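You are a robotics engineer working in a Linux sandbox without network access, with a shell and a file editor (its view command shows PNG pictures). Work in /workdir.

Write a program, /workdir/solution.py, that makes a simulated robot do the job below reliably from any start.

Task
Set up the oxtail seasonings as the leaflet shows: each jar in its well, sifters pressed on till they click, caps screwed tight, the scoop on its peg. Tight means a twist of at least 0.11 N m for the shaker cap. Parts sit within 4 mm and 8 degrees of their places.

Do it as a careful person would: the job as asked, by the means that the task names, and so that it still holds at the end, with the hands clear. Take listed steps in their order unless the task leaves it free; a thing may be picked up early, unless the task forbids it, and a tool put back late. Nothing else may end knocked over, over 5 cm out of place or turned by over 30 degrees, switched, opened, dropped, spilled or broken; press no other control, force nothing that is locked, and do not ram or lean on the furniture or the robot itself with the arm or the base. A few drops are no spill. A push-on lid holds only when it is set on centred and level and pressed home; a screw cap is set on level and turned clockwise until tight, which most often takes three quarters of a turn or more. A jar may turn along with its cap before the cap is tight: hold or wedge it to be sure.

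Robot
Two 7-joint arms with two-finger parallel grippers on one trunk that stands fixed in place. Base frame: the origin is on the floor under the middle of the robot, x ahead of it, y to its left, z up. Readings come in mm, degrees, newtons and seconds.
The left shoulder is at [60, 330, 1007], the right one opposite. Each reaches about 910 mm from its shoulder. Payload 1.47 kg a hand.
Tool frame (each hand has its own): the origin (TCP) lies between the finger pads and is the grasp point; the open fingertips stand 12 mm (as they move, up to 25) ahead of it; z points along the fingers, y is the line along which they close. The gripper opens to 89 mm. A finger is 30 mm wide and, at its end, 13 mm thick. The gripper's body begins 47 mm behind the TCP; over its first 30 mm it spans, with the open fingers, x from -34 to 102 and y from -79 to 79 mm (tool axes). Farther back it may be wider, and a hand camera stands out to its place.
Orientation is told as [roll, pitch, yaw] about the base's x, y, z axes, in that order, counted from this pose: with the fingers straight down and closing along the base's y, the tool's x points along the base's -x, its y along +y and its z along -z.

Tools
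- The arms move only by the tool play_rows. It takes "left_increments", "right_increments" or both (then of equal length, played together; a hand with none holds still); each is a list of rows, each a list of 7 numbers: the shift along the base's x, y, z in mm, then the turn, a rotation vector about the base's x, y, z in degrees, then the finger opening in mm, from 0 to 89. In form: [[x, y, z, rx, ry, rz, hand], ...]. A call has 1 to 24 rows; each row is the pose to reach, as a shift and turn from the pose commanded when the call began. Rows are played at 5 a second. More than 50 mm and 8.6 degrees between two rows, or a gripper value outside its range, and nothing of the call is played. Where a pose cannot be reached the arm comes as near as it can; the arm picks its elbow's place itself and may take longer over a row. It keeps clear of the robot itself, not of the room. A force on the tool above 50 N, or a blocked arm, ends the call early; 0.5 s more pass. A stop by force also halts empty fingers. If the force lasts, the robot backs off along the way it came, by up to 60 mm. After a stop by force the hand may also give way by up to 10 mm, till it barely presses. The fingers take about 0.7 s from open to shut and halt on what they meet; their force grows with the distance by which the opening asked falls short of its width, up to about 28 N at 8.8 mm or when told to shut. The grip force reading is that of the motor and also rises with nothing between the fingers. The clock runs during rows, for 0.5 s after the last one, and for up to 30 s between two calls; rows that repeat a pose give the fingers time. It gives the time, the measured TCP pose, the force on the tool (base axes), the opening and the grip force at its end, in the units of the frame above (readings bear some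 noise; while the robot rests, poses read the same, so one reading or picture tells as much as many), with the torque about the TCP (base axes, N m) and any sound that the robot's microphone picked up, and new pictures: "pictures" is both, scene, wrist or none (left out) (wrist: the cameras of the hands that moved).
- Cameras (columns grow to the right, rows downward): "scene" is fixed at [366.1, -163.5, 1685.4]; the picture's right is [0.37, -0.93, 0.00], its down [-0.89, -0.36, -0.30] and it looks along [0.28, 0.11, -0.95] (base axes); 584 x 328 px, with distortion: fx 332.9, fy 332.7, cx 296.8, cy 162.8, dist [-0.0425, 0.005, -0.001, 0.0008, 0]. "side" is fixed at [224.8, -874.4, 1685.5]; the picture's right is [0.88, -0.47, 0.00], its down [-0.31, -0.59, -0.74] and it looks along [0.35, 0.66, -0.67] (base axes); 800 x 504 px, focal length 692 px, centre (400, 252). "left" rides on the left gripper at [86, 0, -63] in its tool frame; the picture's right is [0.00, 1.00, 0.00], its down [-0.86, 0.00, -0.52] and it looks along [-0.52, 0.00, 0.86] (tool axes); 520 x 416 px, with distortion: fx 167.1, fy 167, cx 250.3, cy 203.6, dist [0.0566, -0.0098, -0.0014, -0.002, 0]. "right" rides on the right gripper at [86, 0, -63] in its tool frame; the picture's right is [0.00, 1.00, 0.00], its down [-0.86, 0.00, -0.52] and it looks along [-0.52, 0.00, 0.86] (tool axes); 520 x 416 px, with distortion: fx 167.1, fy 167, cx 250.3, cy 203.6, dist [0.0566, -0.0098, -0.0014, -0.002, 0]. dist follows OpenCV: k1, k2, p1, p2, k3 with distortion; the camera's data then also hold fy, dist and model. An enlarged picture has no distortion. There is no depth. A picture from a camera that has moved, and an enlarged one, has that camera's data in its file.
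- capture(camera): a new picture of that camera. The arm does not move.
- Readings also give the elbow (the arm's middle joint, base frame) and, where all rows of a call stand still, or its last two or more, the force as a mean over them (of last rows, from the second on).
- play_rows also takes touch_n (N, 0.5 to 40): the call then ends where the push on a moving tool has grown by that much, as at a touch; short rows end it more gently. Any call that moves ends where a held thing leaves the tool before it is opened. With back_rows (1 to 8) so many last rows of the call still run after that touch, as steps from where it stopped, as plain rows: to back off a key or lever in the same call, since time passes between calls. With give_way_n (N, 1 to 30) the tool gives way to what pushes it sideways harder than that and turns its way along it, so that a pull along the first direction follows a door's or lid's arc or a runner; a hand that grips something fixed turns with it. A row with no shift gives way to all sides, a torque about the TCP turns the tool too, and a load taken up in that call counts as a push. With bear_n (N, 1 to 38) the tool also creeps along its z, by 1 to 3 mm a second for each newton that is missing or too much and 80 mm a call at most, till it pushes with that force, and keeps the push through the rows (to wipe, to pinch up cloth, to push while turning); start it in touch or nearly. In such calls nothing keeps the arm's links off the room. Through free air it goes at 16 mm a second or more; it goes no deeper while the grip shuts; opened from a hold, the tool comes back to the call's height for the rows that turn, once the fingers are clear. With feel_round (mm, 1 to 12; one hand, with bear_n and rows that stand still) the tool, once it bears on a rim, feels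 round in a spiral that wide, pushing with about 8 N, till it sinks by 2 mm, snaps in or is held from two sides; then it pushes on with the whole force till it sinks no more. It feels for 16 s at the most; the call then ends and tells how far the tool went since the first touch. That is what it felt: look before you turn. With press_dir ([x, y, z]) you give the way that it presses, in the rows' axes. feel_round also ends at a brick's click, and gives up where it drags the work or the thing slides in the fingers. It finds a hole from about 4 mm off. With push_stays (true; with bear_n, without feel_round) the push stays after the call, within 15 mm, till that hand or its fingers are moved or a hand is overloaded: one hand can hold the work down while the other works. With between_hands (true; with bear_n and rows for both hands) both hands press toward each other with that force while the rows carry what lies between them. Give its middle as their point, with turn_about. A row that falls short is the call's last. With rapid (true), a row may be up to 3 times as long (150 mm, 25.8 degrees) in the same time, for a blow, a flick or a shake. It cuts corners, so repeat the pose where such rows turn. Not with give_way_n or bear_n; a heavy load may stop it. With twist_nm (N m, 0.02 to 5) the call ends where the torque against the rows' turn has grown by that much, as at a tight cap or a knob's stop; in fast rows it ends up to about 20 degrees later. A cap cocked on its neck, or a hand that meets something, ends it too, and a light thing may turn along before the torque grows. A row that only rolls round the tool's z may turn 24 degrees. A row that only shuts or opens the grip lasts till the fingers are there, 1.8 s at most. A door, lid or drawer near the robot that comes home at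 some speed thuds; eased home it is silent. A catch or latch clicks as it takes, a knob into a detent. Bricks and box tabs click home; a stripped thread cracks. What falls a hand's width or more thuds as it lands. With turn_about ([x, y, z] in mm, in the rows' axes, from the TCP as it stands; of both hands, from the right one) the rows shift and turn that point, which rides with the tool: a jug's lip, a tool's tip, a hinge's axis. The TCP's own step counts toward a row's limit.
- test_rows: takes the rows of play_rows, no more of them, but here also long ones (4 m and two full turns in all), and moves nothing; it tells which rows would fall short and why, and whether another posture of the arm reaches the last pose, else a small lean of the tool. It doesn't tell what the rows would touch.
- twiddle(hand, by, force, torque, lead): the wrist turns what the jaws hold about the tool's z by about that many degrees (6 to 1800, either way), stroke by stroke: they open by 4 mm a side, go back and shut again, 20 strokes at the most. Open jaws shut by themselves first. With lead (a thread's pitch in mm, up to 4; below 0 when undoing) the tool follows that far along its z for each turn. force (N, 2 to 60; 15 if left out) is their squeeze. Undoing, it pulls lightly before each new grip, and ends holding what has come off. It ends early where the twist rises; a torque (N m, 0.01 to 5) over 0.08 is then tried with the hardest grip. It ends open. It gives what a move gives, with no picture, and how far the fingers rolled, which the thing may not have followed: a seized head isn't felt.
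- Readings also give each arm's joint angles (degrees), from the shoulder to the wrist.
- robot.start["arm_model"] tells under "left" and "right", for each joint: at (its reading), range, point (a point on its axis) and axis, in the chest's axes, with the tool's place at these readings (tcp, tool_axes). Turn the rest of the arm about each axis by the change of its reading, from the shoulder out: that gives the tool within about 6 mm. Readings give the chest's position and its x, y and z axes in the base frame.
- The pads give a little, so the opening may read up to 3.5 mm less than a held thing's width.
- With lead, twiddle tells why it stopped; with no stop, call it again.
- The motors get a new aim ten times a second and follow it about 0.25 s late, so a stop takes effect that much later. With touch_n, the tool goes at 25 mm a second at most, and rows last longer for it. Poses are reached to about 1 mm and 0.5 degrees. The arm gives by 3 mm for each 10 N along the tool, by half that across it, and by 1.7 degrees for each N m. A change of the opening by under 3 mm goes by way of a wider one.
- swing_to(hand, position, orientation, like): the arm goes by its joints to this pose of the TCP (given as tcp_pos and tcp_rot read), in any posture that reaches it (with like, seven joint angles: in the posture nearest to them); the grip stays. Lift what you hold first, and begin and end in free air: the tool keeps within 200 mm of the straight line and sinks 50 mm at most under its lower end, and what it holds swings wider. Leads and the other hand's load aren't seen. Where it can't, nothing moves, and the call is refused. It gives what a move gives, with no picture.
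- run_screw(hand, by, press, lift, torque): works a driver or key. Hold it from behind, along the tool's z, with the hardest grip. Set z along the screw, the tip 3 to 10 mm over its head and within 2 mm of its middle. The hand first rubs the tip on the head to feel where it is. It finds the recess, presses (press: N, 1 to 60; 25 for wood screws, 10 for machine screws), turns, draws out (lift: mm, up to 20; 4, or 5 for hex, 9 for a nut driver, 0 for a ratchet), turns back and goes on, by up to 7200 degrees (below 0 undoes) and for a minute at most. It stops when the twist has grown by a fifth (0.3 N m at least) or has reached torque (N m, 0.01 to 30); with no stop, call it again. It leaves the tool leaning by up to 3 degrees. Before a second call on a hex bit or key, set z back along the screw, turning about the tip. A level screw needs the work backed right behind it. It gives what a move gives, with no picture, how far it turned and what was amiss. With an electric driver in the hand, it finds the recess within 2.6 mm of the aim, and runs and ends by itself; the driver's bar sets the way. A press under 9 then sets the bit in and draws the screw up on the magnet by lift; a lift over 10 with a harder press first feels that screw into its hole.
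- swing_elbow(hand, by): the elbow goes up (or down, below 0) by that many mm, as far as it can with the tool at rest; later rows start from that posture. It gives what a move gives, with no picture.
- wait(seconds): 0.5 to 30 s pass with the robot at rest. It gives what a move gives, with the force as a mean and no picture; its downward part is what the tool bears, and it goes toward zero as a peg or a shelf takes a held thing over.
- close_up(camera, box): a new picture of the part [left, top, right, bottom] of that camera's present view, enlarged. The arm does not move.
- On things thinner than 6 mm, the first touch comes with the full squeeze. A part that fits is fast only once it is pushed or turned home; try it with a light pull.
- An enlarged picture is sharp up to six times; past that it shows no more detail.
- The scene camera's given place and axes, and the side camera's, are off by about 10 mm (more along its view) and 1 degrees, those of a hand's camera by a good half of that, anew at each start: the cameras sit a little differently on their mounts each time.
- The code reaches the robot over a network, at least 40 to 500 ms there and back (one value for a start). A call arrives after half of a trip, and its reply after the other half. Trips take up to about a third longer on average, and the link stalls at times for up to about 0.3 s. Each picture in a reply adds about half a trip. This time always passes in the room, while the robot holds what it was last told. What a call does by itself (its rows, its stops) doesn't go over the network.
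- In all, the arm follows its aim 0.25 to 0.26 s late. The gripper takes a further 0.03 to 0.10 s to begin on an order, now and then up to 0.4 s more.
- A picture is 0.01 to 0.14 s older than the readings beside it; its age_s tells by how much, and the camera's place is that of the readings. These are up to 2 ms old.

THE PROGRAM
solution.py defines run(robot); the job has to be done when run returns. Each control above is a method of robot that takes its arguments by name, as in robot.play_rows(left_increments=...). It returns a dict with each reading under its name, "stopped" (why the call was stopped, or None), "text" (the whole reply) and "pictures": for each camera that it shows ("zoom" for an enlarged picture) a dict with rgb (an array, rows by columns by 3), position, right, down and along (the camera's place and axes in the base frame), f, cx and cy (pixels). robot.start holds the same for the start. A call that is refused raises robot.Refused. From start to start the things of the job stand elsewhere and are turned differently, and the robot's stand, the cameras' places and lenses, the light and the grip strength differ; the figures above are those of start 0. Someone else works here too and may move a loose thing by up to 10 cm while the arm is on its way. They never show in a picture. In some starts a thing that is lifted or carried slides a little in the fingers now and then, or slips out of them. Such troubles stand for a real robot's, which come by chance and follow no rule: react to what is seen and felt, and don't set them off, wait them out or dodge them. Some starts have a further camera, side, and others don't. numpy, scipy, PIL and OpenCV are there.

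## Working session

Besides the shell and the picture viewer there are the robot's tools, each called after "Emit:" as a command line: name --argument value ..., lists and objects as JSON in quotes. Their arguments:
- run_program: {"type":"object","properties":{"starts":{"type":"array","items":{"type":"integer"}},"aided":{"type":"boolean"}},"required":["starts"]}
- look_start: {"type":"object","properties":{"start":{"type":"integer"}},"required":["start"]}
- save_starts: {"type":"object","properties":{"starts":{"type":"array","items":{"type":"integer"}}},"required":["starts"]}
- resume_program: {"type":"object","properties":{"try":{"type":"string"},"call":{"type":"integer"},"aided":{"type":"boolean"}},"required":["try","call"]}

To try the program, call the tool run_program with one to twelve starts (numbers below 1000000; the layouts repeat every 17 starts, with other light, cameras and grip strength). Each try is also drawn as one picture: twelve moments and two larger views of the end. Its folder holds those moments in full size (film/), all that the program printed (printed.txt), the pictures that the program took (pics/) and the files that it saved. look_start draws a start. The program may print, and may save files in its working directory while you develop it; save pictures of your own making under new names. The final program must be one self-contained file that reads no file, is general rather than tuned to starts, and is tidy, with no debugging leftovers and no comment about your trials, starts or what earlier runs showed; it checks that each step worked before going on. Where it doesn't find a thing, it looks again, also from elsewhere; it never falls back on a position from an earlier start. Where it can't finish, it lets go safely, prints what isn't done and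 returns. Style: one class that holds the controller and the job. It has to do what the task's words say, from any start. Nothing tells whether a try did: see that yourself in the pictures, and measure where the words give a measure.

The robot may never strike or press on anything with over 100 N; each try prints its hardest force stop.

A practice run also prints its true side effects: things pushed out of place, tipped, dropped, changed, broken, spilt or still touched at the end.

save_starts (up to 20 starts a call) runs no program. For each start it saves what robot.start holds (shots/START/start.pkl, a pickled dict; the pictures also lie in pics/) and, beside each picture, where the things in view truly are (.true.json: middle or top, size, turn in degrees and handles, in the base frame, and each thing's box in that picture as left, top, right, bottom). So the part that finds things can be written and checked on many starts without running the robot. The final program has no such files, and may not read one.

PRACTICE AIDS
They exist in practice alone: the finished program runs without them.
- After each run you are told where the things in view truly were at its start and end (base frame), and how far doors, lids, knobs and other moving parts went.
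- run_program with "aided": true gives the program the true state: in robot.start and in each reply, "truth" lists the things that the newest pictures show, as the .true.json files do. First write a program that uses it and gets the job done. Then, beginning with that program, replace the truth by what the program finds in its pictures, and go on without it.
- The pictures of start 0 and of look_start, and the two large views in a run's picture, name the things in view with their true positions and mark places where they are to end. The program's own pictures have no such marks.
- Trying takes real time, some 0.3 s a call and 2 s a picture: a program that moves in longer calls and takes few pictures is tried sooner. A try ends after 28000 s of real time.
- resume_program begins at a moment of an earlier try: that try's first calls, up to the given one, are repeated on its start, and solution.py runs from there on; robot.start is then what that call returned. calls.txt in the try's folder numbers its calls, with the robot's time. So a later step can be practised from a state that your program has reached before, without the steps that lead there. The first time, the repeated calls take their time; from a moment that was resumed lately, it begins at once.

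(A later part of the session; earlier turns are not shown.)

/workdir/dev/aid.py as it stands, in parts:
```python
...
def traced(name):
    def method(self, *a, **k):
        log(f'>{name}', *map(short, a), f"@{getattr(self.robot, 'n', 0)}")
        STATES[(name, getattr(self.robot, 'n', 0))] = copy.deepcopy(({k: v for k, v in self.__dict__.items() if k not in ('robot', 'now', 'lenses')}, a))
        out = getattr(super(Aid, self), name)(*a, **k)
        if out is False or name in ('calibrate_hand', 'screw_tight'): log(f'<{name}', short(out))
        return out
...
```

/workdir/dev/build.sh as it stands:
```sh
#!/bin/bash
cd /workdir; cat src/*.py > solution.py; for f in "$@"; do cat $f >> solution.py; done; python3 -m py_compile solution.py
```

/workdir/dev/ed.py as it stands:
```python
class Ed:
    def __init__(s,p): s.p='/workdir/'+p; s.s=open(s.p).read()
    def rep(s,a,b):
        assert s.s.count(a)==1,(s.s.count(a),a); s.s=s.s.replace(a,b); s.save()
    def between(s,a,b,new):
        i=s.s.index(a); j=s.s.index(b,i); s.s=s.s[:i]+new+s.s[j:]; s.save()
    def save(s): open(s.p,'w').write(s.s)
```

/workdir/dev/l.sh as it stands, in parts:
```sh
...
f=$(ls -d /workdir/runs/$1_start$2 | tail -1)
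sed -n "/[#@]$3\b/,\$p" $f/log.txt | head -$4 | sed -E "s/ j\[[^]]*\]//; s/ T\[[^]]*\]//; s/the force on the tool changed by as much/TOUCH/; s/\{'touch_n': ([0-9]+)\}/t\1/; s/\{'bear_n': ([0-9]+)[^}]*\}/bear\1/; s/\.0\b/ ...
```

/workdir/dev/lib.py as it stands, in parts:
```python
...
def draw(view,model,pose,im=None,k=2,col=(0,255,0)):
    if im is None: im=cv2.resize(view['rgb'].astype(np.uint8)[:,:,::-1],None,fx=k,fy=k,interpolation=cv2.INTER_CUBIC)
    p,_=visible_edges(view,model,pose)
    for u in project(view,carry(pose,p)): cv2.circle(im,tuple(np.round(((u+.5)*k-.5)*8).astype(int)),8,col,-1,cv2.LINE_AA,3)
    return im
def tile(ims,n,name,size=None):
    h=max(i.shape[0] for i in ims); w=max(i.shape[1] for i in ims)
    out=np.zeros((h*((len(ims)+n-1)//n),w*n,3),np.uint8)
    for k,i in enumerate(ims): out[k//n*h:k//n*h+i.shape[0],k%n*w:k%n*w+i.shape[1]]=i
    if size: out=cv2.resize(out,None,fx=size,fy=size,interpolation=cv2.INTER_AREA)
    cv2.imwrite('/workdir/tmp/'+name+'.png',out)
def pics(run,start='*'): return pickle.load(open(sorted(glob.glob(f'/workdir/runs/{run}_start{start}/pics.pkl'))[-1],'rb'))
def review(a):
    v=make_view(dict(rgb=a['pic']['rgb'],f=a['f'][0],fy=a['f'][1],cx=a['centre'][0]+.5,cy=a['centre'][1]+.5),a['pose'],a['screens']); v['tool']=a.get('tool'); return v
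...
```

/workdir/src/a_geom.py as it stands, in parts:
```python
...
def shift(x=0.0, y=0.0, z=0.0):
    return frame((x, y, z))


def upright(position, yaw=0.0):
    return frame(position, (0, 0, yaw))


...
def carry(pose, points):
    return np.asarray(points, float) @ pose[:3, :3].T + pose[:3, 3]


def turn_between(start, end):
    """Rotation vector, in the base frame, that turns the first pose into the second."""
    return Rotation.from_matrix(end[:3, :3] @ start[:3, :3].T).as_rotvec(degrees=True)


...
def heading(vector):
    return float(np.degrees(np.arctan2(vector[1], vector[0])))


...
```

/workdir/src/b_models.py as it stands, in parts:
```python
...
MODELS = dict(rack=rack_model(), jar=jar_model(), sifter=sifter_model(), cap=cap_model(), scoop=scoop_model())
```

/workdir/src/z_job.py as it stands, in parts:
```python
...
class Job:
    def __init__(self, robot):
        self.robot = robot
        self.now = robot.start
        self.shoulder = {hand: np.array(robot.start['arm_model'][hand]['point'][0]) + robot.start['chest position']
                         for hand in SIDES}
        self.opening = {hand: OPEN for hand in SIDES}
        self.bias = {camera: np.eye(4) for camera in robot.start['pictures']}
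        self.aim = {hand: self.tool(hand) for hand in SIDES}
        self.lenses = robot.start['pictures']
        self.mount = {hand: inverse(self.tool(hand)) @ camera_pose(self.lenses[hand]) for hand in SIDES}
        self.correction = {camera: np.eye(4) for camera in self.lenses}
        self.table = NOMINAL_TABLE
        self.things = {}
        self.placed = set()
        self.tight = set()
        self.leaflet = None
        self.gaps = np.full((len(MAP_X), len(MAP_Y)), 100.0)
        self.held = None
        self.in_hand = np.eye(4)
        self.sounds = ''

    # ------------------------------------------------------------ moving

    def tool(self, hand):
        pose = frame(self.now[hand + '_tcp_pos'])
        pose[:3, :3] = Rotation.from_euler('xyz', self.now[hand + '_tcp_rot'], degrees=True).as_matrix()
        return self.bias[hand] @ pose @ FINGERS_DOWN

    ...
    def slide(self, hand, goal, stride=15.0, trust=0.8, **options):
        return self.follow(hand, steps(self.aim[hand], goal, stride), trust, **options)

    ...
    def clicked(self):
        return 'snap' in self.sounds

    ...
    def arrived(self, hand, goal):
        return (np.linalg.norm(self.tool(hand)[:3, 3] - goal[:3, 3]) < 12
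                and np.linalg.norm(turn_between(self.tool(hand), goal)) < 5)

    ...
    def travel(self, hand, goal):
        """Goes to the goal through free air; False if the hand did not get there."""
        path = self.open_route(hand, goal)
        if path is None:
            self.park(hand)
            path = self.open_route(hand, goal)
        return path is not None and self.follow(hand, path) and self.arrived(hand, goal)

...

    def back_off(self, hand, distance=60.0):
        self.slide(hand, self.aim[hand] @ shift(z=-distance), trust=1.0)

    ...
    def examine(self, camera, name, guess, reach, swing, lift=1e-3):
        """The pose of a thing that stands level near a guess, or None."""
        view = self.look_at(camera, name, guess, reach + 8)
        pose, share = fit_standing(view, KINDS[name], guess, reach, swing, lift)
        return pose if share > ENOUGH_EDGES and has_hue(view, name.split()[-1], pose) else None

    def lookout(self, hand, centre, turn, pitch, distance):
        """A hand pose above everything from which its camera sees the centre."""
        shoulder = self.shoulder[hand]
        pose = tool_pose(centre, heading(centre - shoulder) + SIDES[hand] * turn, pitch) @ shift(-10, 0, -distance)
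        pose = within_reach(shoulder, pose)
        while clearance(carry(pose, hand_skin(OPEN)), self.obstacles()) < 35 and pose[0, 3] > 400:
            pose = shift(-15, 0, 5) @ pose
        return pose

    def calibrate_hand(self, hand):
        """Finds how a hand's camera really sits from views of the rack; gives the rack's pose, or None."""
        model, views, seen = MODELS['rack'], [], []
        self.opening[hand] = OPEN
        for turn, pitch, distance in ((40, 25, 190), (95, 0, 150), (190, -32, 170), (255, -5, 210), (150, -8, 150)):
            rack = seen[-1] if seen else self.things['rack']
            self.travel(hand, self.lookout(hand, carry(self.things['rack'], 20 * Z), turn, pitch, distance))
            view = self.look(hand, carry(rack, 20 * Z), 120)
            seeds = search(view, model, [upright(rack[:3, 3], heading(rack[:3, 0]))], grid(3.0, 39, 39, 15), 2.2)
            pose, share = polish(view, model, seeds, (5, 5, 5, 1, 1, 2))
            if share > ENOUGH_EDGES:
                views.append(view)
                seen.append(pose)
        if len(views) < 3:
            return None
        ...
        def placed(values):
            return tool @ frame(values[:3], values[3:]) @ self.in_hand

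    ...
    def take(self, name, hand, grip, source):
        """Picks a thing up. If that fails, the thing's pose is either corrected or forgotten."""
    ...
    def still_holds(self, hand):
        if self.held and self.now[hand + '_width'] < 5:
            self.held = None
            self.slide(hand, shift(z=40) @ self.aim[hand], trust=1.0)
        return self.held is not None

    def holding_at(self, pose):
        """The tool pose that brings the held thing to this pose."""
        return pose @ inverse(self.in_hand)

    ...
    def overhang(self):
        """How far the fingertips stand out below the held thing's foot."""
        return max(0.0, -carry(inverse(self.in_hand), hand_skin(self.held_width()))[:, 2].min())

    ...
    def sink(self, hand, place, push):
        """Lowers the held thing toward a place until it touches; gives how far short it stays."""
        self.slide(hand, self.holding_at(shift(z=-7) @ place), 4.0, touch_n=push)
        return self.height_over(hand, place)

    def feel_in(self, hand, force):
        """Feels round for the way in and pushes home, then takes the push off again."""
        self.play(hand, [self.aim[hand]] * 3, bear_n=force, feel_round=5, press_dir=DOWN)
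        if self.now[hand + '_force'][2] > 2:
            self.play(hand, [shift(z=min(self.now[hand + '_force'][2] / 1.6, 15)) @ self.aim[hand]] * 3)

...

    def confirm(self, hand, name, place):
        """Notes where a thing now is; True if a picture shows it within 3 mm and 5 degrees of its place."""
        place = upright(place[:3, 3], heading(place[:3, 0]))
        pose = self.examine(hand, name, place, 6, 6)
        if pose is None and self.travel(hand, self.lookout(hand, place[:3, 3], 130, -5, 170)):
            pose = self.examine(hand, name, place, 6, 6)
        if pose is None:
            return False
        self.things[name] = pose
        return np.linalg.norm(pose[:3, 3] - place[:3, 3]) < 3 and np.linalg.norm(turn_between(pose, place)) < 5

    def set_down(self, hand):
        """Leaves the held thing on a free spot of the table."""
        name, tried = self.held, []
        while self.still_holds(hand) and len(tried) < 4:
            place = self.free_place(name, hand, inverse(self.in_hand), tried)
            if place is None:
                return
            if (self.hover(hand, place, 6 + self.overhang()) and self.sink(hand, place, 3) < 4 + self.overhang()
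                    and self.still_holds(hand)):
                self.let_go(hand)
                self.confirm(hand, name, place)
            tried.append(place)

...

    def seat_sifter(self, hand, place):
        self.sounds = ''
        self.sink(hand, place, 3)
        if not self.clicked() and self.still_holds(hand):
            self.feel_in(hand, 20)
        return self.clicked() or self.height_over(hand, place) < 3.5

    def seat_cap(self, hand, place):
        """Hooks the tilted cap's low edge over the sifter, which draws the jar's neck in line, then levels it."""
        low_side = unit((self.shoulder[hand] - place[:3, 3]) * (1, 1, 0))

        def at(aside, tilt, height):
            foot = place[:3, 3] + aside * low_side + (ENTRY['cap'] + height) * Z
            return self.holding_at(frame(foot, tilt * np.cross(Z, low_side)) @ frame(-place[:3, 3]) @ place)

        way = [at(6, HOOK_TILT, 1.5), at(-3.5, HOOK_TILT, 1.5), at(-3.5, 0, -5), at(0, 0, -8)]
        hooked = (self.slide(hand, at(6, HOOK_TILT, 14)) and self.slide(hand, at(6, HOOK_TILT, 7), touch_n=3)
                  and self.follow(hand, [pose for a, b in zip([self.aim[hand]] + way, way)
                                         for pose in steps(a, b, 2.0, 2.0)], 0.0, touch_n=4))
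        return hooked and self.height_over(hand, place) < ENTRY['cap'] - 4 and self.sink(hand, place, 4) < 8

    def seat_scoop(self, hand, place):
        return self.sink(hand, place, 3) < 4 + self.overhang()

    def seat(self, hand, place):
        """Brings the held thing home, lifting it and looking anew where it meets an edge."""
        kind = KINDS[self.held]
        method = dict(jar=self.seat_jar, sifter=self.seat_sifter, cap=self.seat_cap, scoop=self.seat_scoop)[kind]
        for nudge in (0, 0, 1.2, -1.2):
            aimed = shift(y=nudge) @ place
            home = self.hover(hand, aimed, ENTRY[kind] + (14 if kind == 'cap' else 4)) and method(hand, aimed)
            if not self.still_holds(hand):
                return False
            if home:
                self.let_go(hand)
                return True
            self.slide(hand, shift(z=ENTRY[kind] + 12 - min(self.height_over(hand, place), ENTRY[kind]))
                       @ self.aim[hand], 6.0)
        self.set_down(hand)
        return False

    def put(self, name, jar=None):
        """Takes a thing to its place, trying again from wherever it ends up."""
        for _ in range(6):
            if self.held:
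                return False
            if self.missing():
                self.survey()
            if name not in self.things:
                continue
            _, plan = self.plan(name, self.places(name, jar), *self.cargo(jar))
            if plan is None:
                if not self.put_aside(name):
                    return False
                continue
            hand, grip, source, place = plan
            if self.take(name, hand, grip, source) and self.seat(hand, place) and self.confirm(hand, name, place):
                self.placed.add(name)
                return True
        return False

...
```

```bash
cd /workdir && for d in runs/025_start* runs/026_start*; do awk -v d=${d##*/} '/>seat_sifter/{f=1; printf "\n%s ", d} />confirm|>hover|>set_down|<seat/{f=0} f&&/^  !/{print $0}' $d/log.txt; done | sed -E "s/ j\[[^]]*\]//; s/ T\[[^]]*\]//; s/the force on the tool changed by as much/TOUCH/; s/\{'touch_n': ([0-9]+)\}/t\1/; s/\{'bear_n': ([0-9]+)[^}]*\}/bear\1/; s/\.0\b//g; s/at\[[^]]*\] //; s/  ! [0-9]+s //" | grep -v '^$' | cut -c1-190 | head -90
```

```text
025_start1 #135 l n7 t3 a[180,-5,0] e[0.2,0.2,14,0.5] F[0.3,0.7,1] w37.4 TOUCH
#136 l n3 bear20 a[180,-6,0] e[3.9,1,-5.3,0.9] F[-0.8,0.4,8.1] w36.9 it sank and bears again,or is held from  first touch=[3.5,1.3,-5.2]
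025_start1 #156 l n7 t3 a[180,-25,0] e[0.2,0.1,14.1,0.4] F[-0.3,0.6,0.6] w37.3 TOUCH
#157 l n3 bear20 a[179,-26,-1] e[-2.7,0.3,-7.3,1.9] F[-0.5,1.6,8.1] w37.3 it sank and bears again,or is held from  first touch=[-2.9,0.5,-6.9] heard=snap
025_start1 #179 l n7 t3 a[180,-15,0] e[-0.1,0.1,13.6,0.4] F[-0.7,0.2,0.4] w37.2 TOUCH
#180 l n3 bear20 a[180,-16,0] e[0.8,1.2,-6.2,1.1] F[-2.2,1.4,7.7] w37.2 it sank and bears again,or is held from  first touch=[0.2,0.9,-4.9] heard=snap
025_start2 #118 r n7 t3 a[-151,-25,0] e[-0.1,0,7.1,0.4] F[-0.3,-0.7,0] w37.1 TOUCH heard=snap
025_start2 #163 r n7 t3 a[-165,-15,0] e[-0.7,0.1,7.5,0.1] F[-0.3,0.6,-0.5] w36.9 TOUCH heard=snap
025_start4 #112 l n7 t3 a[105,-4,0] e[-1.5,0.2,15,0.1] F[0.2,0.2,0] w36.7 TOUCH
#113 l n3 bear20 a[105,-5,0] e[-0.8,-1.9,-6.9,0.9] F[-0.9,-0.1,7.9] w36.7 it sank and bears again,or is held from  first touch=[-1.6,-1.7,-6.6] heard=snap
025_start4 #133 l n7 t3 a[-179,-15,0] e[0,0.7,14,0.4] F[0.3,-0.1,1.2] w37.5 TOUCH
#134 l n3 bear20 a[-179,-15,0] e[3.8,-4.5,0.3,0.6] F[-0.4,-0.2,7.8] w37.5   first touch=[3,-4.3,0.7]
#135 l n3  a[-179,-15,0] e[-2.2,-1.6,-5.8,0.7] F[-0.6,0.1,1.7] w37.5 
025_start4 #143 l n7 t3 a[-180,-16,-1] e[0.4,-0.9,7.9,0.2] F[-0.9,-0.3,1.1] w37.5 TOUCH heard=snap
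025_start5 #117 l n7 t3 a[105,-5,0] e[-0.3,-0.9,12.9,0.4] F[-1,-1.1,1.2] w36.7 TOUCH
#118 l n3 bear20 a[105,-5,1] e[-0.7,0.3,-6.9,1.1] F[-2.9,-0.2,8.7] w36.7 it sank and bears again,or is held from  first touch=[0.1,-0.5,-1.9] heard=snap
025_start5 #141 r n7 t3 a[168,-40,0] e[0.7,0,12.5,0.3] F[-0.5,-0.4,-0.3] w37.5 TOUCH
#142 r n3 bear20 a[169,-41,1] e[-1.1,0.9,-9.8,1.1] F[-1.8,-0.4,8.3] w37.5 it sank and bears again,or is held from  first touch=[-0.7,0.4,-4.6] heard=snap
025_start6 #143 l n7 t3 a[180,-10,0] e[1.1,-1.1,13.7,0.4] F[0.5,0.7,-0.1] w37.6 TOUCH
#144 l n3 bear20 a[179,-10,0] e[-4.4,-1.5,-6.8,0.7] F[-0.2,1.2,7.8] w37   first touch=[-4.8,-1.2,-6.4] heard=snap
025_start6 #170 r n7 t3 a[-179,-10,0] e[0.6,0.6,7,0.1] F[0.4,0.7,-0.7] w37 TOUCH heard=snap
025_start7 #168 r n7 t3 a[180,-15,0] e[0.7,-0.3,13.8,0.2] F[-0.2,0.1,0] w37.6 TOUCH
#169 r n3 bear20 a[180,-15,0] e[0.2,-1.1,-10.6,0.8] F[-1.8,-1.6,8.1] w37.3 it sank and bears again,or is held from  first touch=[-0.2,-0.9,-10.2] heard=snap
025_start7 #189 r n7 t3 a[-166,-5,0] e[0.6,-0.5,12.9,0.1] F[0.2,-1.4,0.2] w37.3 TOUCH
#190 r n3 bear20 a[-165,-6,0] e[0,-0.1,-10.1,0.7] F[-1.9,-1.3,9.4] w37.3 it sank and bears again,or is held from  first touch=[0.4,-0.8,-5.4] heard=snap
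026_start10 #115 l n7 t3 a[180,-5,0] e[-0.7,-0.2,11.6,0.3] F[-0.4,1,-2.4] w38 TOUCH heard=snap
026_start10 #141 r n7 t3 a[-164,-15,0] e[0.8,-0.6,7.3,0.6] F[0.4,1,0.4] w37.6 TOUCH heard=snap
026_start11 #115 r n7 t3 a[-150,-25,0] e[0.4,0.4,6.8,0.2] F[-0.9,0.7,0.8] w36.7 TOUCH heard=snap
026_start11 #137 r n7 t3 a[-165,-15,0] e[0.3,0.1,7,0.3] F[0.8,-0.4,-1.1] w38.1 TOUCH heard=snap
026_start12 #124 r n7 t3 a[-165,-15,0] e[-0.3,0.5,7.2,0.2] F[-0.7,-0.7,-0.6] w36.9 TOUCH heard=snap
026_start12 #146 r n7 t3 a[-166,-5,0] e[-0.2,0.6,12.4,0.4] F[0.2,-0.3,0] w37.5 TOUCH
#147 r n3 bear20 a[-166,-5,0] e[0.1,0.2,-5.3,0.7] F[-2.6,-0.2,8.4] w37.5 it sank and bears again,or is held from  first touch=[-0.8,1.4,-1.2] heard=snap
026_start13 #113 l n7 t3 a[-180,-5,0] e[-0.3,0.1,13.6,0.3] F[-0.1,0.8,1] w37.5 TOUCH
#114 l n3 bear20 a[-179,-5,0] e[0.6,-2,-10.1,1] F[-1.6,-0.4,8.8] w36.8 it sank and bears again,or is held from  first touch=[-0.6,-1.6,-9.7] heard=snap
026_start13 #138 r n7 t3 a[-165,-15,0] e[0,0,6.9,0.5] F[0,-0.3,-0.1] w37 TOUCH heard=snap
026_start14 #156 l n7 t3 a[179,-5,0] e[0.3,-1.4,7.1,0.2] F[-1.1,-1,-0.7] w37.1 TOUCH heard=snap
026_start14 #178 l n7 t3 a[180,-15,0] e[-0.4,-0.3,7.2,0.2] F[1,-0.1,-0.4] w37 TOUCH heard=snap
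026_start15 #137 r n7 t3 a[-151,-34,-1] e[-0.1,-0.8,11.8,0.4] F[-0.6,-0.2,-0.2] w36.9 TOUCH
#138 r n3 bear20 a[-150,-34,0] e[-0.1,-0.4,-5.7,0.6] F[-1.8,-1.9,7.3] w36.9 it sank and bears again,or is held from  first touch=[0.2,-0.4,-1] heard=snap
026_start15 #180 r n7 t3 a[179,-25,0] e[0.6,0.2,13.9,0.4] F[0,0.8,1.3] w36.7 TOUCH
#181 r n3 bear20 a[180,-27,0] e[-2,-1.7,-7.4,2.1] F[0.3,-0.6,7.9] w36.7 it sank and bears again,or is held from  first touch=[-2.2,-2.1,-7] heard=snap
026_start16 #119 r n7 t3 a[-180,-15,0] e[-0.2,0.3,12.3,0.3] F[0.3,-1.8,-0.3] w37.4 TOUCH
#120 r n3 bear20 a[-179,-15,0] e[1.2,0.1,-7.1,0.6] F[-1.8,-1.5,7.6] w36.7 it sank and bears again,or is held from  first touch=[1.1,-0.2,-2.5] heard=snap
026_start16 #142 r n7 t3 a[-166,-5,0] e[-0.6,-0.5,7.6,0.3] F[-0.7,-0.8,0.8] w37.5 TOUCH heard=snap
026_start8 #112 l n7 t3 a[105,-5,0] e[0.2,-0.7,13.5,0.2] F[0.2,-0.5,-0.2] w37.4 TOUCH
#113 l n3 bear20 a[105,-5,0] e[0.7,1.8,-10.1,0.8] F[-1.2,1.2,8.5] w37.4 it sank and bears again,or is held from  first touch=[0.3,1.3,-4.8] heard=snap
026_start8 #133 l n7 t3 a[105,-20,0] e[-0.7,-0.1,13.3,0.3] F[0.8,0,0.6] w37.6 TOUCH
#134 l n3 bear20 a[105,-20,0] e[1.9,1.6,-10.1,0.7] F[-1,1.1,8.4] w37.6 it sank and bears again,or is held from  first touch=[1.7,0.5,-4.5] heard=snap
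026_start9 #157 r n7 t3 a[-180,-15,1] e[0.7,-0.2,6.9,0.3] F[1.1,-0.4,0.7] w38.1 TOUCH heard=snap
026_start9 #178 r n7 t3 a[-165,-5,0] e[0.2,0,7.1,0.2] F[-0.4,-0.3,-0.5] w37.9 TOUCH heard=snap
```

```bash
cd /workdir && grep -l "left the tool" runs/*/log.txt; for f in $(grep -l "left the tool" runs/*/log.txt); do echo == $f; grep -B6 -A1 "left the tool" $f | sed -E "s/ j\[[^]]*\]//; s/ T\[[^]]*\]//; s/\.0\b//g" | cut -c1-200; done; grep -h -A1 ">confirm" runs/02[56]*/log.txt | grep examine | awk '{print $4,$5,$6,$7,$8}' | sed -E 's/^(first|second) sifter/sifter/' | awk '{k=$1; s=$2; split($4,a,/[][,]/); d=sqrt(a[2]^2+a[3]^2); if(d>mx[k])mx[k]=d; if(!(k in mn)||s<mn[k])mn[k]=s; n[k]++} END{for(k in n) print k,n[k],"maxmove",mx[k],"minshare",mn[k]}'
```

```text
runs/011_start0/log.txt
runs/012_start0/log.txt
runs/014_start0/log.txt
runs/019_start1/log.txt
runs/026_start15/log.txt
runs/026_start9/log.txt
== runs/011_start0/log.txt
  turned 132
230 r n7  at[717.3,-2.1,897.6] a[178,-18,0] e[3.3,-6.7,19.9,0.4] F[-5.4,-8.6,23.9] w1.7 g25.4 
  turned 162
232 r n7  at[716.6,1.3,898.6] a[148,-18,0] e[1.5,-6.9,20.9,0.5] F[-6.4,-10.9,26.5] w0.7 g23 
  turned 192
  snap 4 stroke [('sifter',[722,12,848],180,5),('haker cap',[722,16,854],-151,28)]
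235 r n4  at[712.2,8.4,895.1] a[148,-17,0] e[-2.9,0.2,-3.5,0.5] F[0.1,1,-1.5] w0.1 g22.9 in row 4 (right hand): the held thing left the tool; the commanded pose is now the measured one
246 r n7  at[716,-0.3,894.9] a[-140,-18,0] e[0.3,-0.1,-0.7,0.3] F[-0,-0.2,0] w0 g21.7 
== runs/012_start0/log.txt
  turned 270
  snap 3 stroke [('curry jar',[722,5,798],-180,0),('sifter',[722,5,847],-134,0),('haker cap',[722,5,845],93,0)]
279 r n7  at[724.4,7.1,854.4] a[-138,-19,0] e[6.6,3.6,2.7,2.2] F[16.7,7.2,2.6] w55.9 g28.2 
  turned 300
280 r n3  at[726.4,7.7,855.1] a[-144,-20,0] e[9.1,3.6,3.4,2.5] F[25.8,9.3,1] w55.1 g27.7 
  turned 306
282 r n3  at[730.1,6.9,858.6] a[-148,-20,1] e[13.1,2.2,6.9,4.4] F[35,11.7,0.2] w44.1 g27.9 in row 3 (right hand): the held thing left the tool; the commanded pose is now the measured one
  turned 312
== runs/014_start0/log.txt
519 r n5  at[698.9,-90.3,920.8] a[-163,-15,0] e[-0.7,-0.2,-1.1,0] F[0.3,-0.4,0.1] w59.6 g0.1 
scoop 26.042201792574012 left [165,-5,0] [-89.3,-5,6]
  snap 4 hover scoop [('ing scoop',[736,124,749],165,0)]
543 l n4  at[732,124.7,797] a[165,-5,0] e[-1.9,0.1,0.3,0.2] F[-0.4,0.2,-0.4] w16 g28 
548 l n20  at[596.7,-31,829.3] a[-95,-5,6] e[1.5,2,0.1,0.4] F[-0.3,-0.2,0.3] w16 g28.2 
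550 l n5  at[651.8,-40.5,831.8] a[-89,-5,6] e[1.2,1.7,2.6,0.3] F[0.2,-0.1,0] w16 g28 
552 l n3  at[650,-41.6,815.5] a[-89,-5,6] e[-0.6,0.6,-1.7,0.3] F[0.4,-0.2,-0.6] w0 g19.9 in row 3 (left hand): the held thing left the tool; the commanded pose is now the measured one
553 l n3  at[649.9,-41.4,807.8] a[-89,-5,6] e[-0.7,0.8,-0.4,0.2] F[0.2,0.3,-0.4] w0 g20.5 
== runs/019_start1/log.txt
  . 352s #23 l n6 {'touch_n': 4} at[717.6,105.7,926.6] a[-180,-4,1] e[-0.1,0,-0.6,0.3] F[0.2,0,-1.5] w46.1  truth=[{'name': 'square curry jar','centre': [720,105,860],'size': [46,46,101],'yaw': -180,'
   END -22.6 [721,106,909] 1 [721,106,909]
  . 354s #24 l n7  at[717.8,105.6,957] a[-180,-4,1] e[0.2,-0.1,0.3,0.1] F[-0.2,-0.2,-2] w46.1  truth=[{'name': 'square curry jar','centre': [721,105,891],'size': [46,46,101],'yaw': -180,'tilt': 1,'foo
  . 356s #25 l n3  at[716.5,106,968.5] a[180,-4,1] e[-1.2,0.3,-0.7,0.5] F[0,0.1,-1.8] w46.1  truth=[{'name': 'square curry jar','centre': [719,106,903],'size': [46,46,101],'yaw': 180,'tilt': 1,'foot_t
TRY 0 -1.5 [720,106,951] 1 [721,17,847]
  ! 359s #26 l n10  at[716.5,41,901.8] a[-178,-12,0] e[6.1,23.1,10.1,3.7] F[-2.3,23.1,11.1] w48.7  truth=[{'name': 'square curry jar','centre': [723,55,835],'size': [46,46,101],'yaw': 180,'tilt': 16,'
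  ! 361s #27 l n4  at[721.2,31.9,916.9] a[-179,-14,1] e[10.8,14,31.2,3.5] F[-2.3,34,28.7] w11.9 the held thing left the tool; the comman heard=pop,pop truth=[{'name': 'square curry jar','centre': [743
  ! 362s #28 l n20 {'touch_n': 2} at[722.1,31.5,919.1] a[-179,-13,2] e[10.3,11.8,38.9,2.1] F[0.3,-0.1,0.8] w0 the force on the tool changed by as much heard=thud truth=[{'name': 'square curry jar','ce
== runs/026_start15/log.txt
  . 271s #148 r n4 {'touch_n': 4} at[781.7,-118.1,771.6] a[-180,-15,1] e[-1,0,-0.4,0.5] F[0.1,0.1,-0.2] w53.9 
  . 272s #149 r n3 {'touch_n': 4} at[782.8,-118.7,768.4] a[-180,-15,0] e[0.1,-0.6,0.4,0.2] F[0.4,0.4,0.1] w53.9 
  . 273s #150 r n3  at[782.8,-118.7,768.4] a[-180,-15,0] e[0.1,-0.4,0.3,0.1] F[-0.2,-0.2,0.1] w36.7 
  . 275s #151 r n5  at[782.2,-117.8,792.8] a[-180,-15,0] e[-0.5,0.5,-0.3,0.1] F[0,0.3,-0.3] w36.7 
>seat right [720,18,842] @151
>hover right [720,18,842] 10.5 @151
  ! 278s #153 r n12  at[725.2,8.9,904.5] a[-166,-15,0] e[4,-9,1.1,1] F[-0.7,1.7,-0.6] w0.1 the held thing left the tool; the comman heard=thud
  . 280s #154 r n5  at[727.3,6.6,944.6] a[-166,-15,0] e[2.1,-2.3,0.1,0.2] F[0,-0.1,0.2] w0.1 
== runs/026_start9/log.txt
  . 273s #123 r n4 {'touch_n': 4} at[567.1,-355.6,772.6] a[75,-15,0] e[-0.5,-1.5,0.6,0.2] F[0.1,0.1,0.2] w54.1 
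  . 274s #124 r n3 {'touch_n': 4} at[567.6,-353.9,766.8] a[75,-15,0] e[0,0.2,-1.2,0.3] F[0.1,0.2,0.1] w54.1 
  . 276s #125 r n3  at[568.1,-354.1,767.2] a[75,-15,0] e[0.5,-0.1,-0.3,0.1] F[-0.4,-0.3,1.5] w37 
  . 278s #126 r n5  at[567.1,-353.6,791] a[75,-15,0] e[-0.5,0.4,-1.5,0.1] F[-0.2,0.1,0.1] w37 
>seat right [721,3,842] @126
>hover right [721,3,842] 10.5 @126
  ! 282s #128 r n20  at[649,-158.7,902.8] a[132,-15,0] e[-55.1,-122.1,0.6,36.4] F[0.8,0.6,-0.3] w0 the held thing left the tool; the comman heard=thud
  . 284s #129 r n5  at[649.6,-161,944.8] a[132,-15,0] e[0.6,-2.3,2,0.2] F[0,-0.2,-0.1] w0 
curry 15 maxmove 1.70294 minshare 0.69
allspice 16 maxmove 4.30465 minshare 0.51
red 15 maxmove 1.36015 minshare 0.76
sifter 33 maxmove 6.20081 minshare 0.57
green 15 maxmove 1.52315 minshare 0.77
scoop 22 maxmove 3.80526 minshare 0.50
```

```bash
cd /workdir && grep -oh "heard=[a-z,]*" runs/*/log.txt | sort | uniq -c; ls runs/026_start9; cat runs/019_start1/*.txt | grep -i -E "spil|side eff" | head; grep -h -A1 ">confirm" runs/02[56]*/log.txt | grep examine | grep -E "allspice|scoop|sifter" | awk '{for(i=1;i<=NF;i++) if($i=="moved"){split($(i+1),a,/[][,]/); if (sqrt(a[2]^2+a[3]^2)>2 || $(i-1)<0.65) print}}'
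```

```text
      1 heard=pop,pop
     46 heard=snap
      3 heard=thud
calls.txt
film
film.png
log.txt
pics
pics.pkl
printed.txt
solution.py
states.pkl
  p35 examine left first sifter 0.57 moved [6.2,-0.1,0.0] off[1.5,0.1,-3.5] yaw0 tilt0/20 
  p23 examine left allspice 0.51 moved [0.0,-0.2,0.0] off[0.7,-0.4,-0.8] yaw3 tilt0/0 
  p31 examine left allspice 0.74 moved [-1.8,-1.2,0.0] off[-0.5,-0.5,-0.6] yaw1 tilt0/0 
  p27 examine left allspice 0.60 moved [-0.8,1.1,0.0] off[-0.7,0.4,-0.5] yaw0 tilt0/0 
  p31 examine left allspice 0.56 moved [0.2,-4.3,0.0] off[-0.2,-3.9,-0.4] yaw-0 tilt0/0 
  p49 examine right scoop 0.93 moved [-2.1,0.6,0.0] off[-0.1,-1.4,-0.2] yaw0 tilt0/0 
  p69 examine left scoop 0.50 moved [-0.2,-3.8,0.0] off[0.8,-1.8,-0.4] yaw0 tilt0/0 
```

```bash
cd /workdir && grep -n -E "allspice 0.5[16] moved|scoop 0.50 moved|allspice 0.60 moved" runs/02[56]*/log.txt | cut -c1-120; cat dev/show.py; cat dev/lib.py
```

```text
runs/025_start5/log.txt:56:  p23 examine left allspice 0.51 moved [0.0,-0.2,0.0] off[0.7,-0.4,-0.8] yaw3 tilt0/0 
runs/026_start10/log.txt:82:  p27 examine left allspice 0.60 moved [-0.8,1.1,0.0] off[-0.7,0.4,-0.5] yaw0 tilt0/0 
runs/026_start14/log.txt:105:  p31 examine left allspice 0.56 moved [0.2,-4.3,0.0] off[-0.2,-3.9,-0.4] yaw-0 tilt0/0 
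runs/026_start9/log.txt:371:  p69 examine left scoop 0.50 moved [-0.2,-3.8,0.0] off[0.8,-1.8,-0.4] yaw0 tilt0/0 
exec(open('/workdir/dev/lib.py').read())
A=pics(sys.argv[1],sys.argv[2]); ims=[]
for i in sys.argv[3].split(','):
    a=A[int(i)]; im=a['pic']['rgb'][:,:,::-1].copy()
    if 'fit' in a and len(sys.argv)<6:
        K={'curry':'jar','allspice':'jar','red':'cap','green':'cap','scoop':'scoop'}.get(a['name'],'sifter')
        im=draw(review(a),MODELS[K],a['fit'],k=1)
    ims.append(im)
tile(ims,min(3,len(ims)),'a',float(sys.argv[4]) if len(sys.argv)>4 else 0.8)
import glob,pickle,sys,json
for f in sorted(glob.glob('/workdir/src/[a-y]_*.py')): exec(compile(open(f).read(),f,'exec'))
np.set_printoptions(precision=2,suppress=True,linewidth=170)
def draw(view,model,pose,im=None,k=2,col=(0,255,0)):
    if im is None: im=cv2.resize(view['rgb'].astype(np.uint8)[:,:,::-1],None,fx=k,fy=k,interpolation=cv2.INTER_CUBIC)
    p,_=visible_edges(view,model,pose)
    for u in project(view,carry(pose,p)): cv2.circle(im,tuple(np.round(((u+.5)*k-.5)*8).astype(int)),8,col,-1,cv2.LINE_AA,3)
    return im
def tile(ims,n,name,size=None):
    h=max(i.shape[0] for i in ims); w=max(i.shape[1] for i in ims)
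    out=np.zeros((h*((len(ims)+n-1)//n),w*n,3),np.uint8)
    for k,i in enumerate(ims): out[k//n*h:k//n*h+i.shape[0],k%n*w:k%n*w+i.shape[1]]=i
    if size: out=cv2.resize(out,None,fx=size,fy=size,interpolation=cv2.INTER_AREA)
    cv2.imwrite('/workdir/tmp/'+name+'.png',out)
def pics(run,start='*'): return pickle.load(open(sorted(glob.glob(f'/workdir/runs/{run}_start{start}/pics.pkl'))[-1],'rb'))
def review(a):
    v=make_view(dict(rgb=a['pic']['rgb'],f=a['f'][0],fy=a['f'][1],cx=a['centre'][0]+.5,cy=a['centre'][1]+.5),a['pose'],a['screens']); v['tool']=a.get('tool'); return v
class Fake:
    def __init__(s,n): s.start=pickle.load(open(f'/workdir/shots/{n}/start.pkl','rb'))
def load_job():
    import os,time
    g=globals(); exec(compile(open('/workdir/src/z_job.py').read(),'z_job','exec'),g)
    exec(compile(open('/workdir/dev/aid.py').read().replace("open('log.txt', 'w')","sys.stdout"),'aid','exec'),g)
def state(run,start,key=None,call=None):
    S=pickle.load(open(sorted(glob.glob(f'/workdir/runs/{run}_start{start}/states.pkl'))[-1],'rb'))
    k=[k for k in S if k[0]==key and (call is None or k[1]==call)][0]
    j=Job(Fake(int(start)%17 if int(start)>56 else int(start))); j.__dict__.update(S[k][0]); return j,S[k][1]
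```

```bash
cd /workdir && python3 - <<'E'
exec(open('/workdir/dev/lib.py').read())
ims=[]
for run,st,i,K in (('025',5,23,'jar'),('026',14,31,'jar'),('026',9,69,'scoop')):
    a=pics(run,st)[i]; ims.append(draw(review(a),MODELS[K],a['fit'],k=1))
tile(ims,3,'a',0.9)
E
sed -n 100,125p runs/026_start14/log.txt | grep -v "^  \. " | cut -c1-170; sed -n 365,390p runs/026_start9/log.txt | grep -v "^  \. "| cut -c1-170
```

```text
>seat_jar left [722,16,747] @115
  ! 242s #116 l n12 {'touch_n': 6} at[722.2,15.9,815.2] a[91,-25,0] e[0.4,-0.9,8.0,0.2] F[-0.3,-0.9,0.7] T[0.04,-0.02,0.0] w46.4 j[14,59,9] the force on the tool changed 
>confirm left allspice [722,16,747] @118
  p31 examine left allspice 0.56 moved [0.2,-4.3,0.0] off[-0.2,-3.9,-0.4] yaw-0 tilt0/0 
>take allspice left [180.0,-15.0,0.0] [0.0,0.0,68.0] @119
  p32 examine left allspice 0.88 moved [0.0,4.6,0.0] off[-0.2,0.6,-0.4] yaw-0 tilt0/0 
  p33 examine left allspice 0.87 moved [0.0,-0.1,0.0] off[-0.2,0.5,-0.4] yaw-0 tilt0/0 
>seat left [722,16,747] @129
>hover left [722,16,747] 32.5 @129
  p34 held True 0.83 [-0.4,0.1,0.9] free 0.68 [-2.3,0.4,0.2] 3 prior off[0.0,1.1,-0.8] yaw-0 tilt0/0 now off[0.3,0.9,0.1] yaw-0 tilt0/0
>seat_jar left [722,16,747] @135
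  ! 276s #136 l n12 {'touch_n': 6} at[720.9,15.0,816.5] a[-180,-15,0] e[0.6,-1.6,7.8,0.3] F[0.0,-0.1,-0.7] T[0.01,-0.04,0.01] w46.0 j[39,54,-20] the force on the tool cha
  ! 790s #358 l n6 {'touch_n': 3} at[559.1,-52.1,770.2] a[90,-4,0] e[0.7,-1.1,8.4,0.3] F[0.5,-0.3,0.3] T[-0.03,-0.02,0.01] w15.8 j[12,48,31] the force on the tool changed
>confirm left scoop [560,-40,740] @360
  p69 examine left scoop 0.50 moved [-0.2,-3.8,0.0] off[0.8,-1.8,-0.4] yaw0 tilt0/0 
<seat False
>take scoop right [-90.0,5.0,0.0] [-10.3,0.0,29.2] @361
  p70 examine right scoop 0.91 moved [-0.3,0.6,0.0] off[0.5,-1.2,-0.4] yaw-0 tilt0/0 
  p71 examine right scoop 0.89 moved [0.1,0.0,0.0] off[0.6,-1.2,-0.4] yaw-0 tilt0/0 
>seat right [654,-41,747] @374
>hover right [654,-41,747] 21.0 @374
  p72 held True 0.97 [0.8,-0.7,0.8] free 0.98 [1.1,-0.8,1.3] 1 prior off[0.6,0.6,-0.8] yaw0 tilt6/6 now off[-0.2,-0.2,0.0] yaw-0 tilt6/6
```

View /workdir/tmp/a.png

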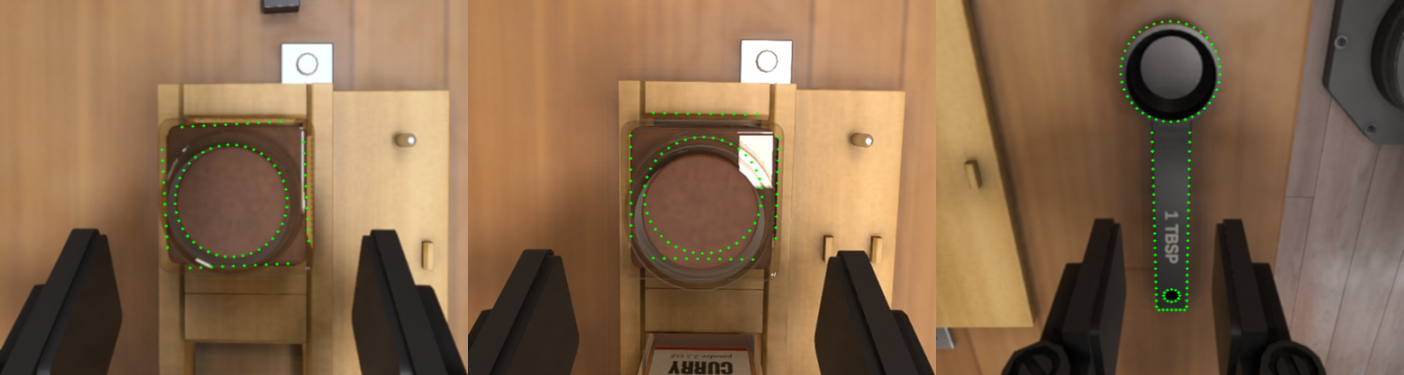

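```bash
cd /workdir && python3 - <<'E'
exec(open('dev/ed.py').read())
e=Ed('src/z_job.py')
e.between("    def confirm(self","    def set_down(self",'''    def confirm(self, hand, name, place):
        """Notes where a thing now is; True if a picture shows it within 3 mm and 5 degrees of its place."""
        place = self.things[name] = upright(place[:3, 3], heading(place[:3, 0]))
        seen = None
        for turn in (None, 130, 200):
            if turn is None or self.travel(hand, self.lookout(hand, carry(place, 20 * Z), turn, -12, 160)):
                pose = self.examine(hand, name, place, 6, 6)
                if pose is not None:
                    seen = self.things[name] = pose
                    if distance(seen, place) < 3 and np.linalg.norm(turn_between(seen, place)) < 5:
                        return True
        if seen is None:
            del self.things[name]
        return False

''')
e.between("    def seat_sifter(self","    def seat_cap(self",'''    def seat_sifter(self, hand, place):
        self.sink(hand, place, 3)
        if not self.clicked() and self.still_holds(hand):
            self.feel_in(hand, 20)
        return self.clicked() or distance(self.tool(hand) @ self.in_hand, place) < 3.5

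''')
e.between("    def seat_scoop(self","    def seat(self",'''    def seat_scoop(self, hand, place):
        """Lowers the scoop over its peg, trying to either side where the handle meets a rib."""
        for aside in (0, 1.4, -1.4, 2.2, -2.2):
            aimed = place @ shift(y=aside)
            if aside:
                self.slide(hand, self.holding_at(shift(z=9) @ aimed), 4.0)
            short = self.sink(hand, aimed, 3)
            if not 3.8 < short - self.overhang() < 9 or not self.still_holds(hand):
                return short - self.overhang() <= 3.8
        return False

''')
e.rep('''        for nudge in (0, 0, 1.2, -1.2):
            aimed = shift(y=nudge) @ place
''','''        self.sounds = ''
        for nudge in ((0, 0), (0, 0), (0, 1.2), (0, -1.2), (1.2, 0), (-1.2, 0)):
            if kind == 'sifter' and self.overhang() > 2:
                break
            aimed = shift(*nudge) @ place
''')
e.rep('''            if self.take(name, hand, grip, source) and self.seat(hand, place) and self.confirm(hand, name, place):
                self.placed.add(name)
                return True
''','''            if (self.take(name, hand, grip, source) and self.seat(hand, place)
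                    and (self.confirm(hand, name, place) or self.clicked())):
                self.things.setdefault(name, place)
                self.placed.add(name)
                return True
''')
e.rep("        self.tight = set()\n","")
e.rep('''        return (np.linalg.norm(self.tool(hand)[:3, 3] - goal[:3, 3]) < 12
                and np.linalg.norm(turn_between(self.tool(hand), goal)) < 5)''','''        return distance(self.tool(hand), goal) < 12 and np.linalg.norm(turn_between(self.tool(hand), goal)) < 5''')
e.rep("def back_off(self, hand, distance=60.0):\n        self.slide(hand, self.aim[hand] @ shift(z=-distance), trust=1.0)","def back_off(self, hand):\n        self.slide(hand, self.aim[hand] @ shift(z=-60), trust=1.0)")
e.rep("def lookout(self, hand, centre, turn, pitch, distance):","def lookout(self, hand, centre, turn, pitch, away):")
e.rep("shift(-10, 0, -distance)","shift(-10, 0, -away)")
e.rep("for turn, pitch, distance in ((40","for turn, pitch, away in ((40")
e.rep("20 * Z), turn, pitch, distance))","20 * Z), turn, pitch, away))")
g=Ed('src/a_geom.py')
g.rep("def turn_between(start, end):",'''def distance(start, end):
    return float(np.linalg.norm(end[:3, 3] - start[:3, 3]))


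def turn_between(start, end):''')
a=Ed('dev/aid.py')
a.rep("if out is False or name in","if (isinstance(out, (bool, np.bool_)) and not out) or name in")
E
grep -n "distance" src/*.py | grep -v "def \|\"\"\"" | cut -c1-140; dev/build.sh dev/aid.py
```

```text
src/d_detect.py:99:    return cv2.distanceTransform(1 - odd, cv2.DIST_L2, 5) * CELL
src/f_room.py:47:            least = min(least, lump_distance(local, lumps).min())
src/z_job.py:128:        return distance(self.tool(hand), goal) < 12 and np.linalg.norm(turn_between(self.tool(hand), goal)) < 5
src/z_job.py:513:                    if distance(seen, place) < 3 and np.linalg.norm(turn_between(seen, place)) < 5:
src/z_job.py:553:        return self.clicked() or distance(self.tool(hand) @ self.in_hand, place) < 3.5
```

```bash
cd /workdir && python3 - <<'E'
exec(open('dev/ed.py').read())
e=Ed('src/z_job.py')
e.rep('''            if (self.take(name, hand, grip, source) and self.seat(hand, place)
                    and (self.confirm(hand, name, place) or self.clicked())):
                self.things.setdefault(name, place)
                self.placed.add(name)
                return True
''','''            if not (self.take(name, hand, grip, source) and self.seat(hand, place)):
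                continue
            if not self.confirm(hand, name, place):
                if not self.clicked():
                    continue
                self.things[name] = place
            self.placed.add(name)
            return True
''')
E
dev/build.sh dev/aid.py
```

```text
(no output)
```

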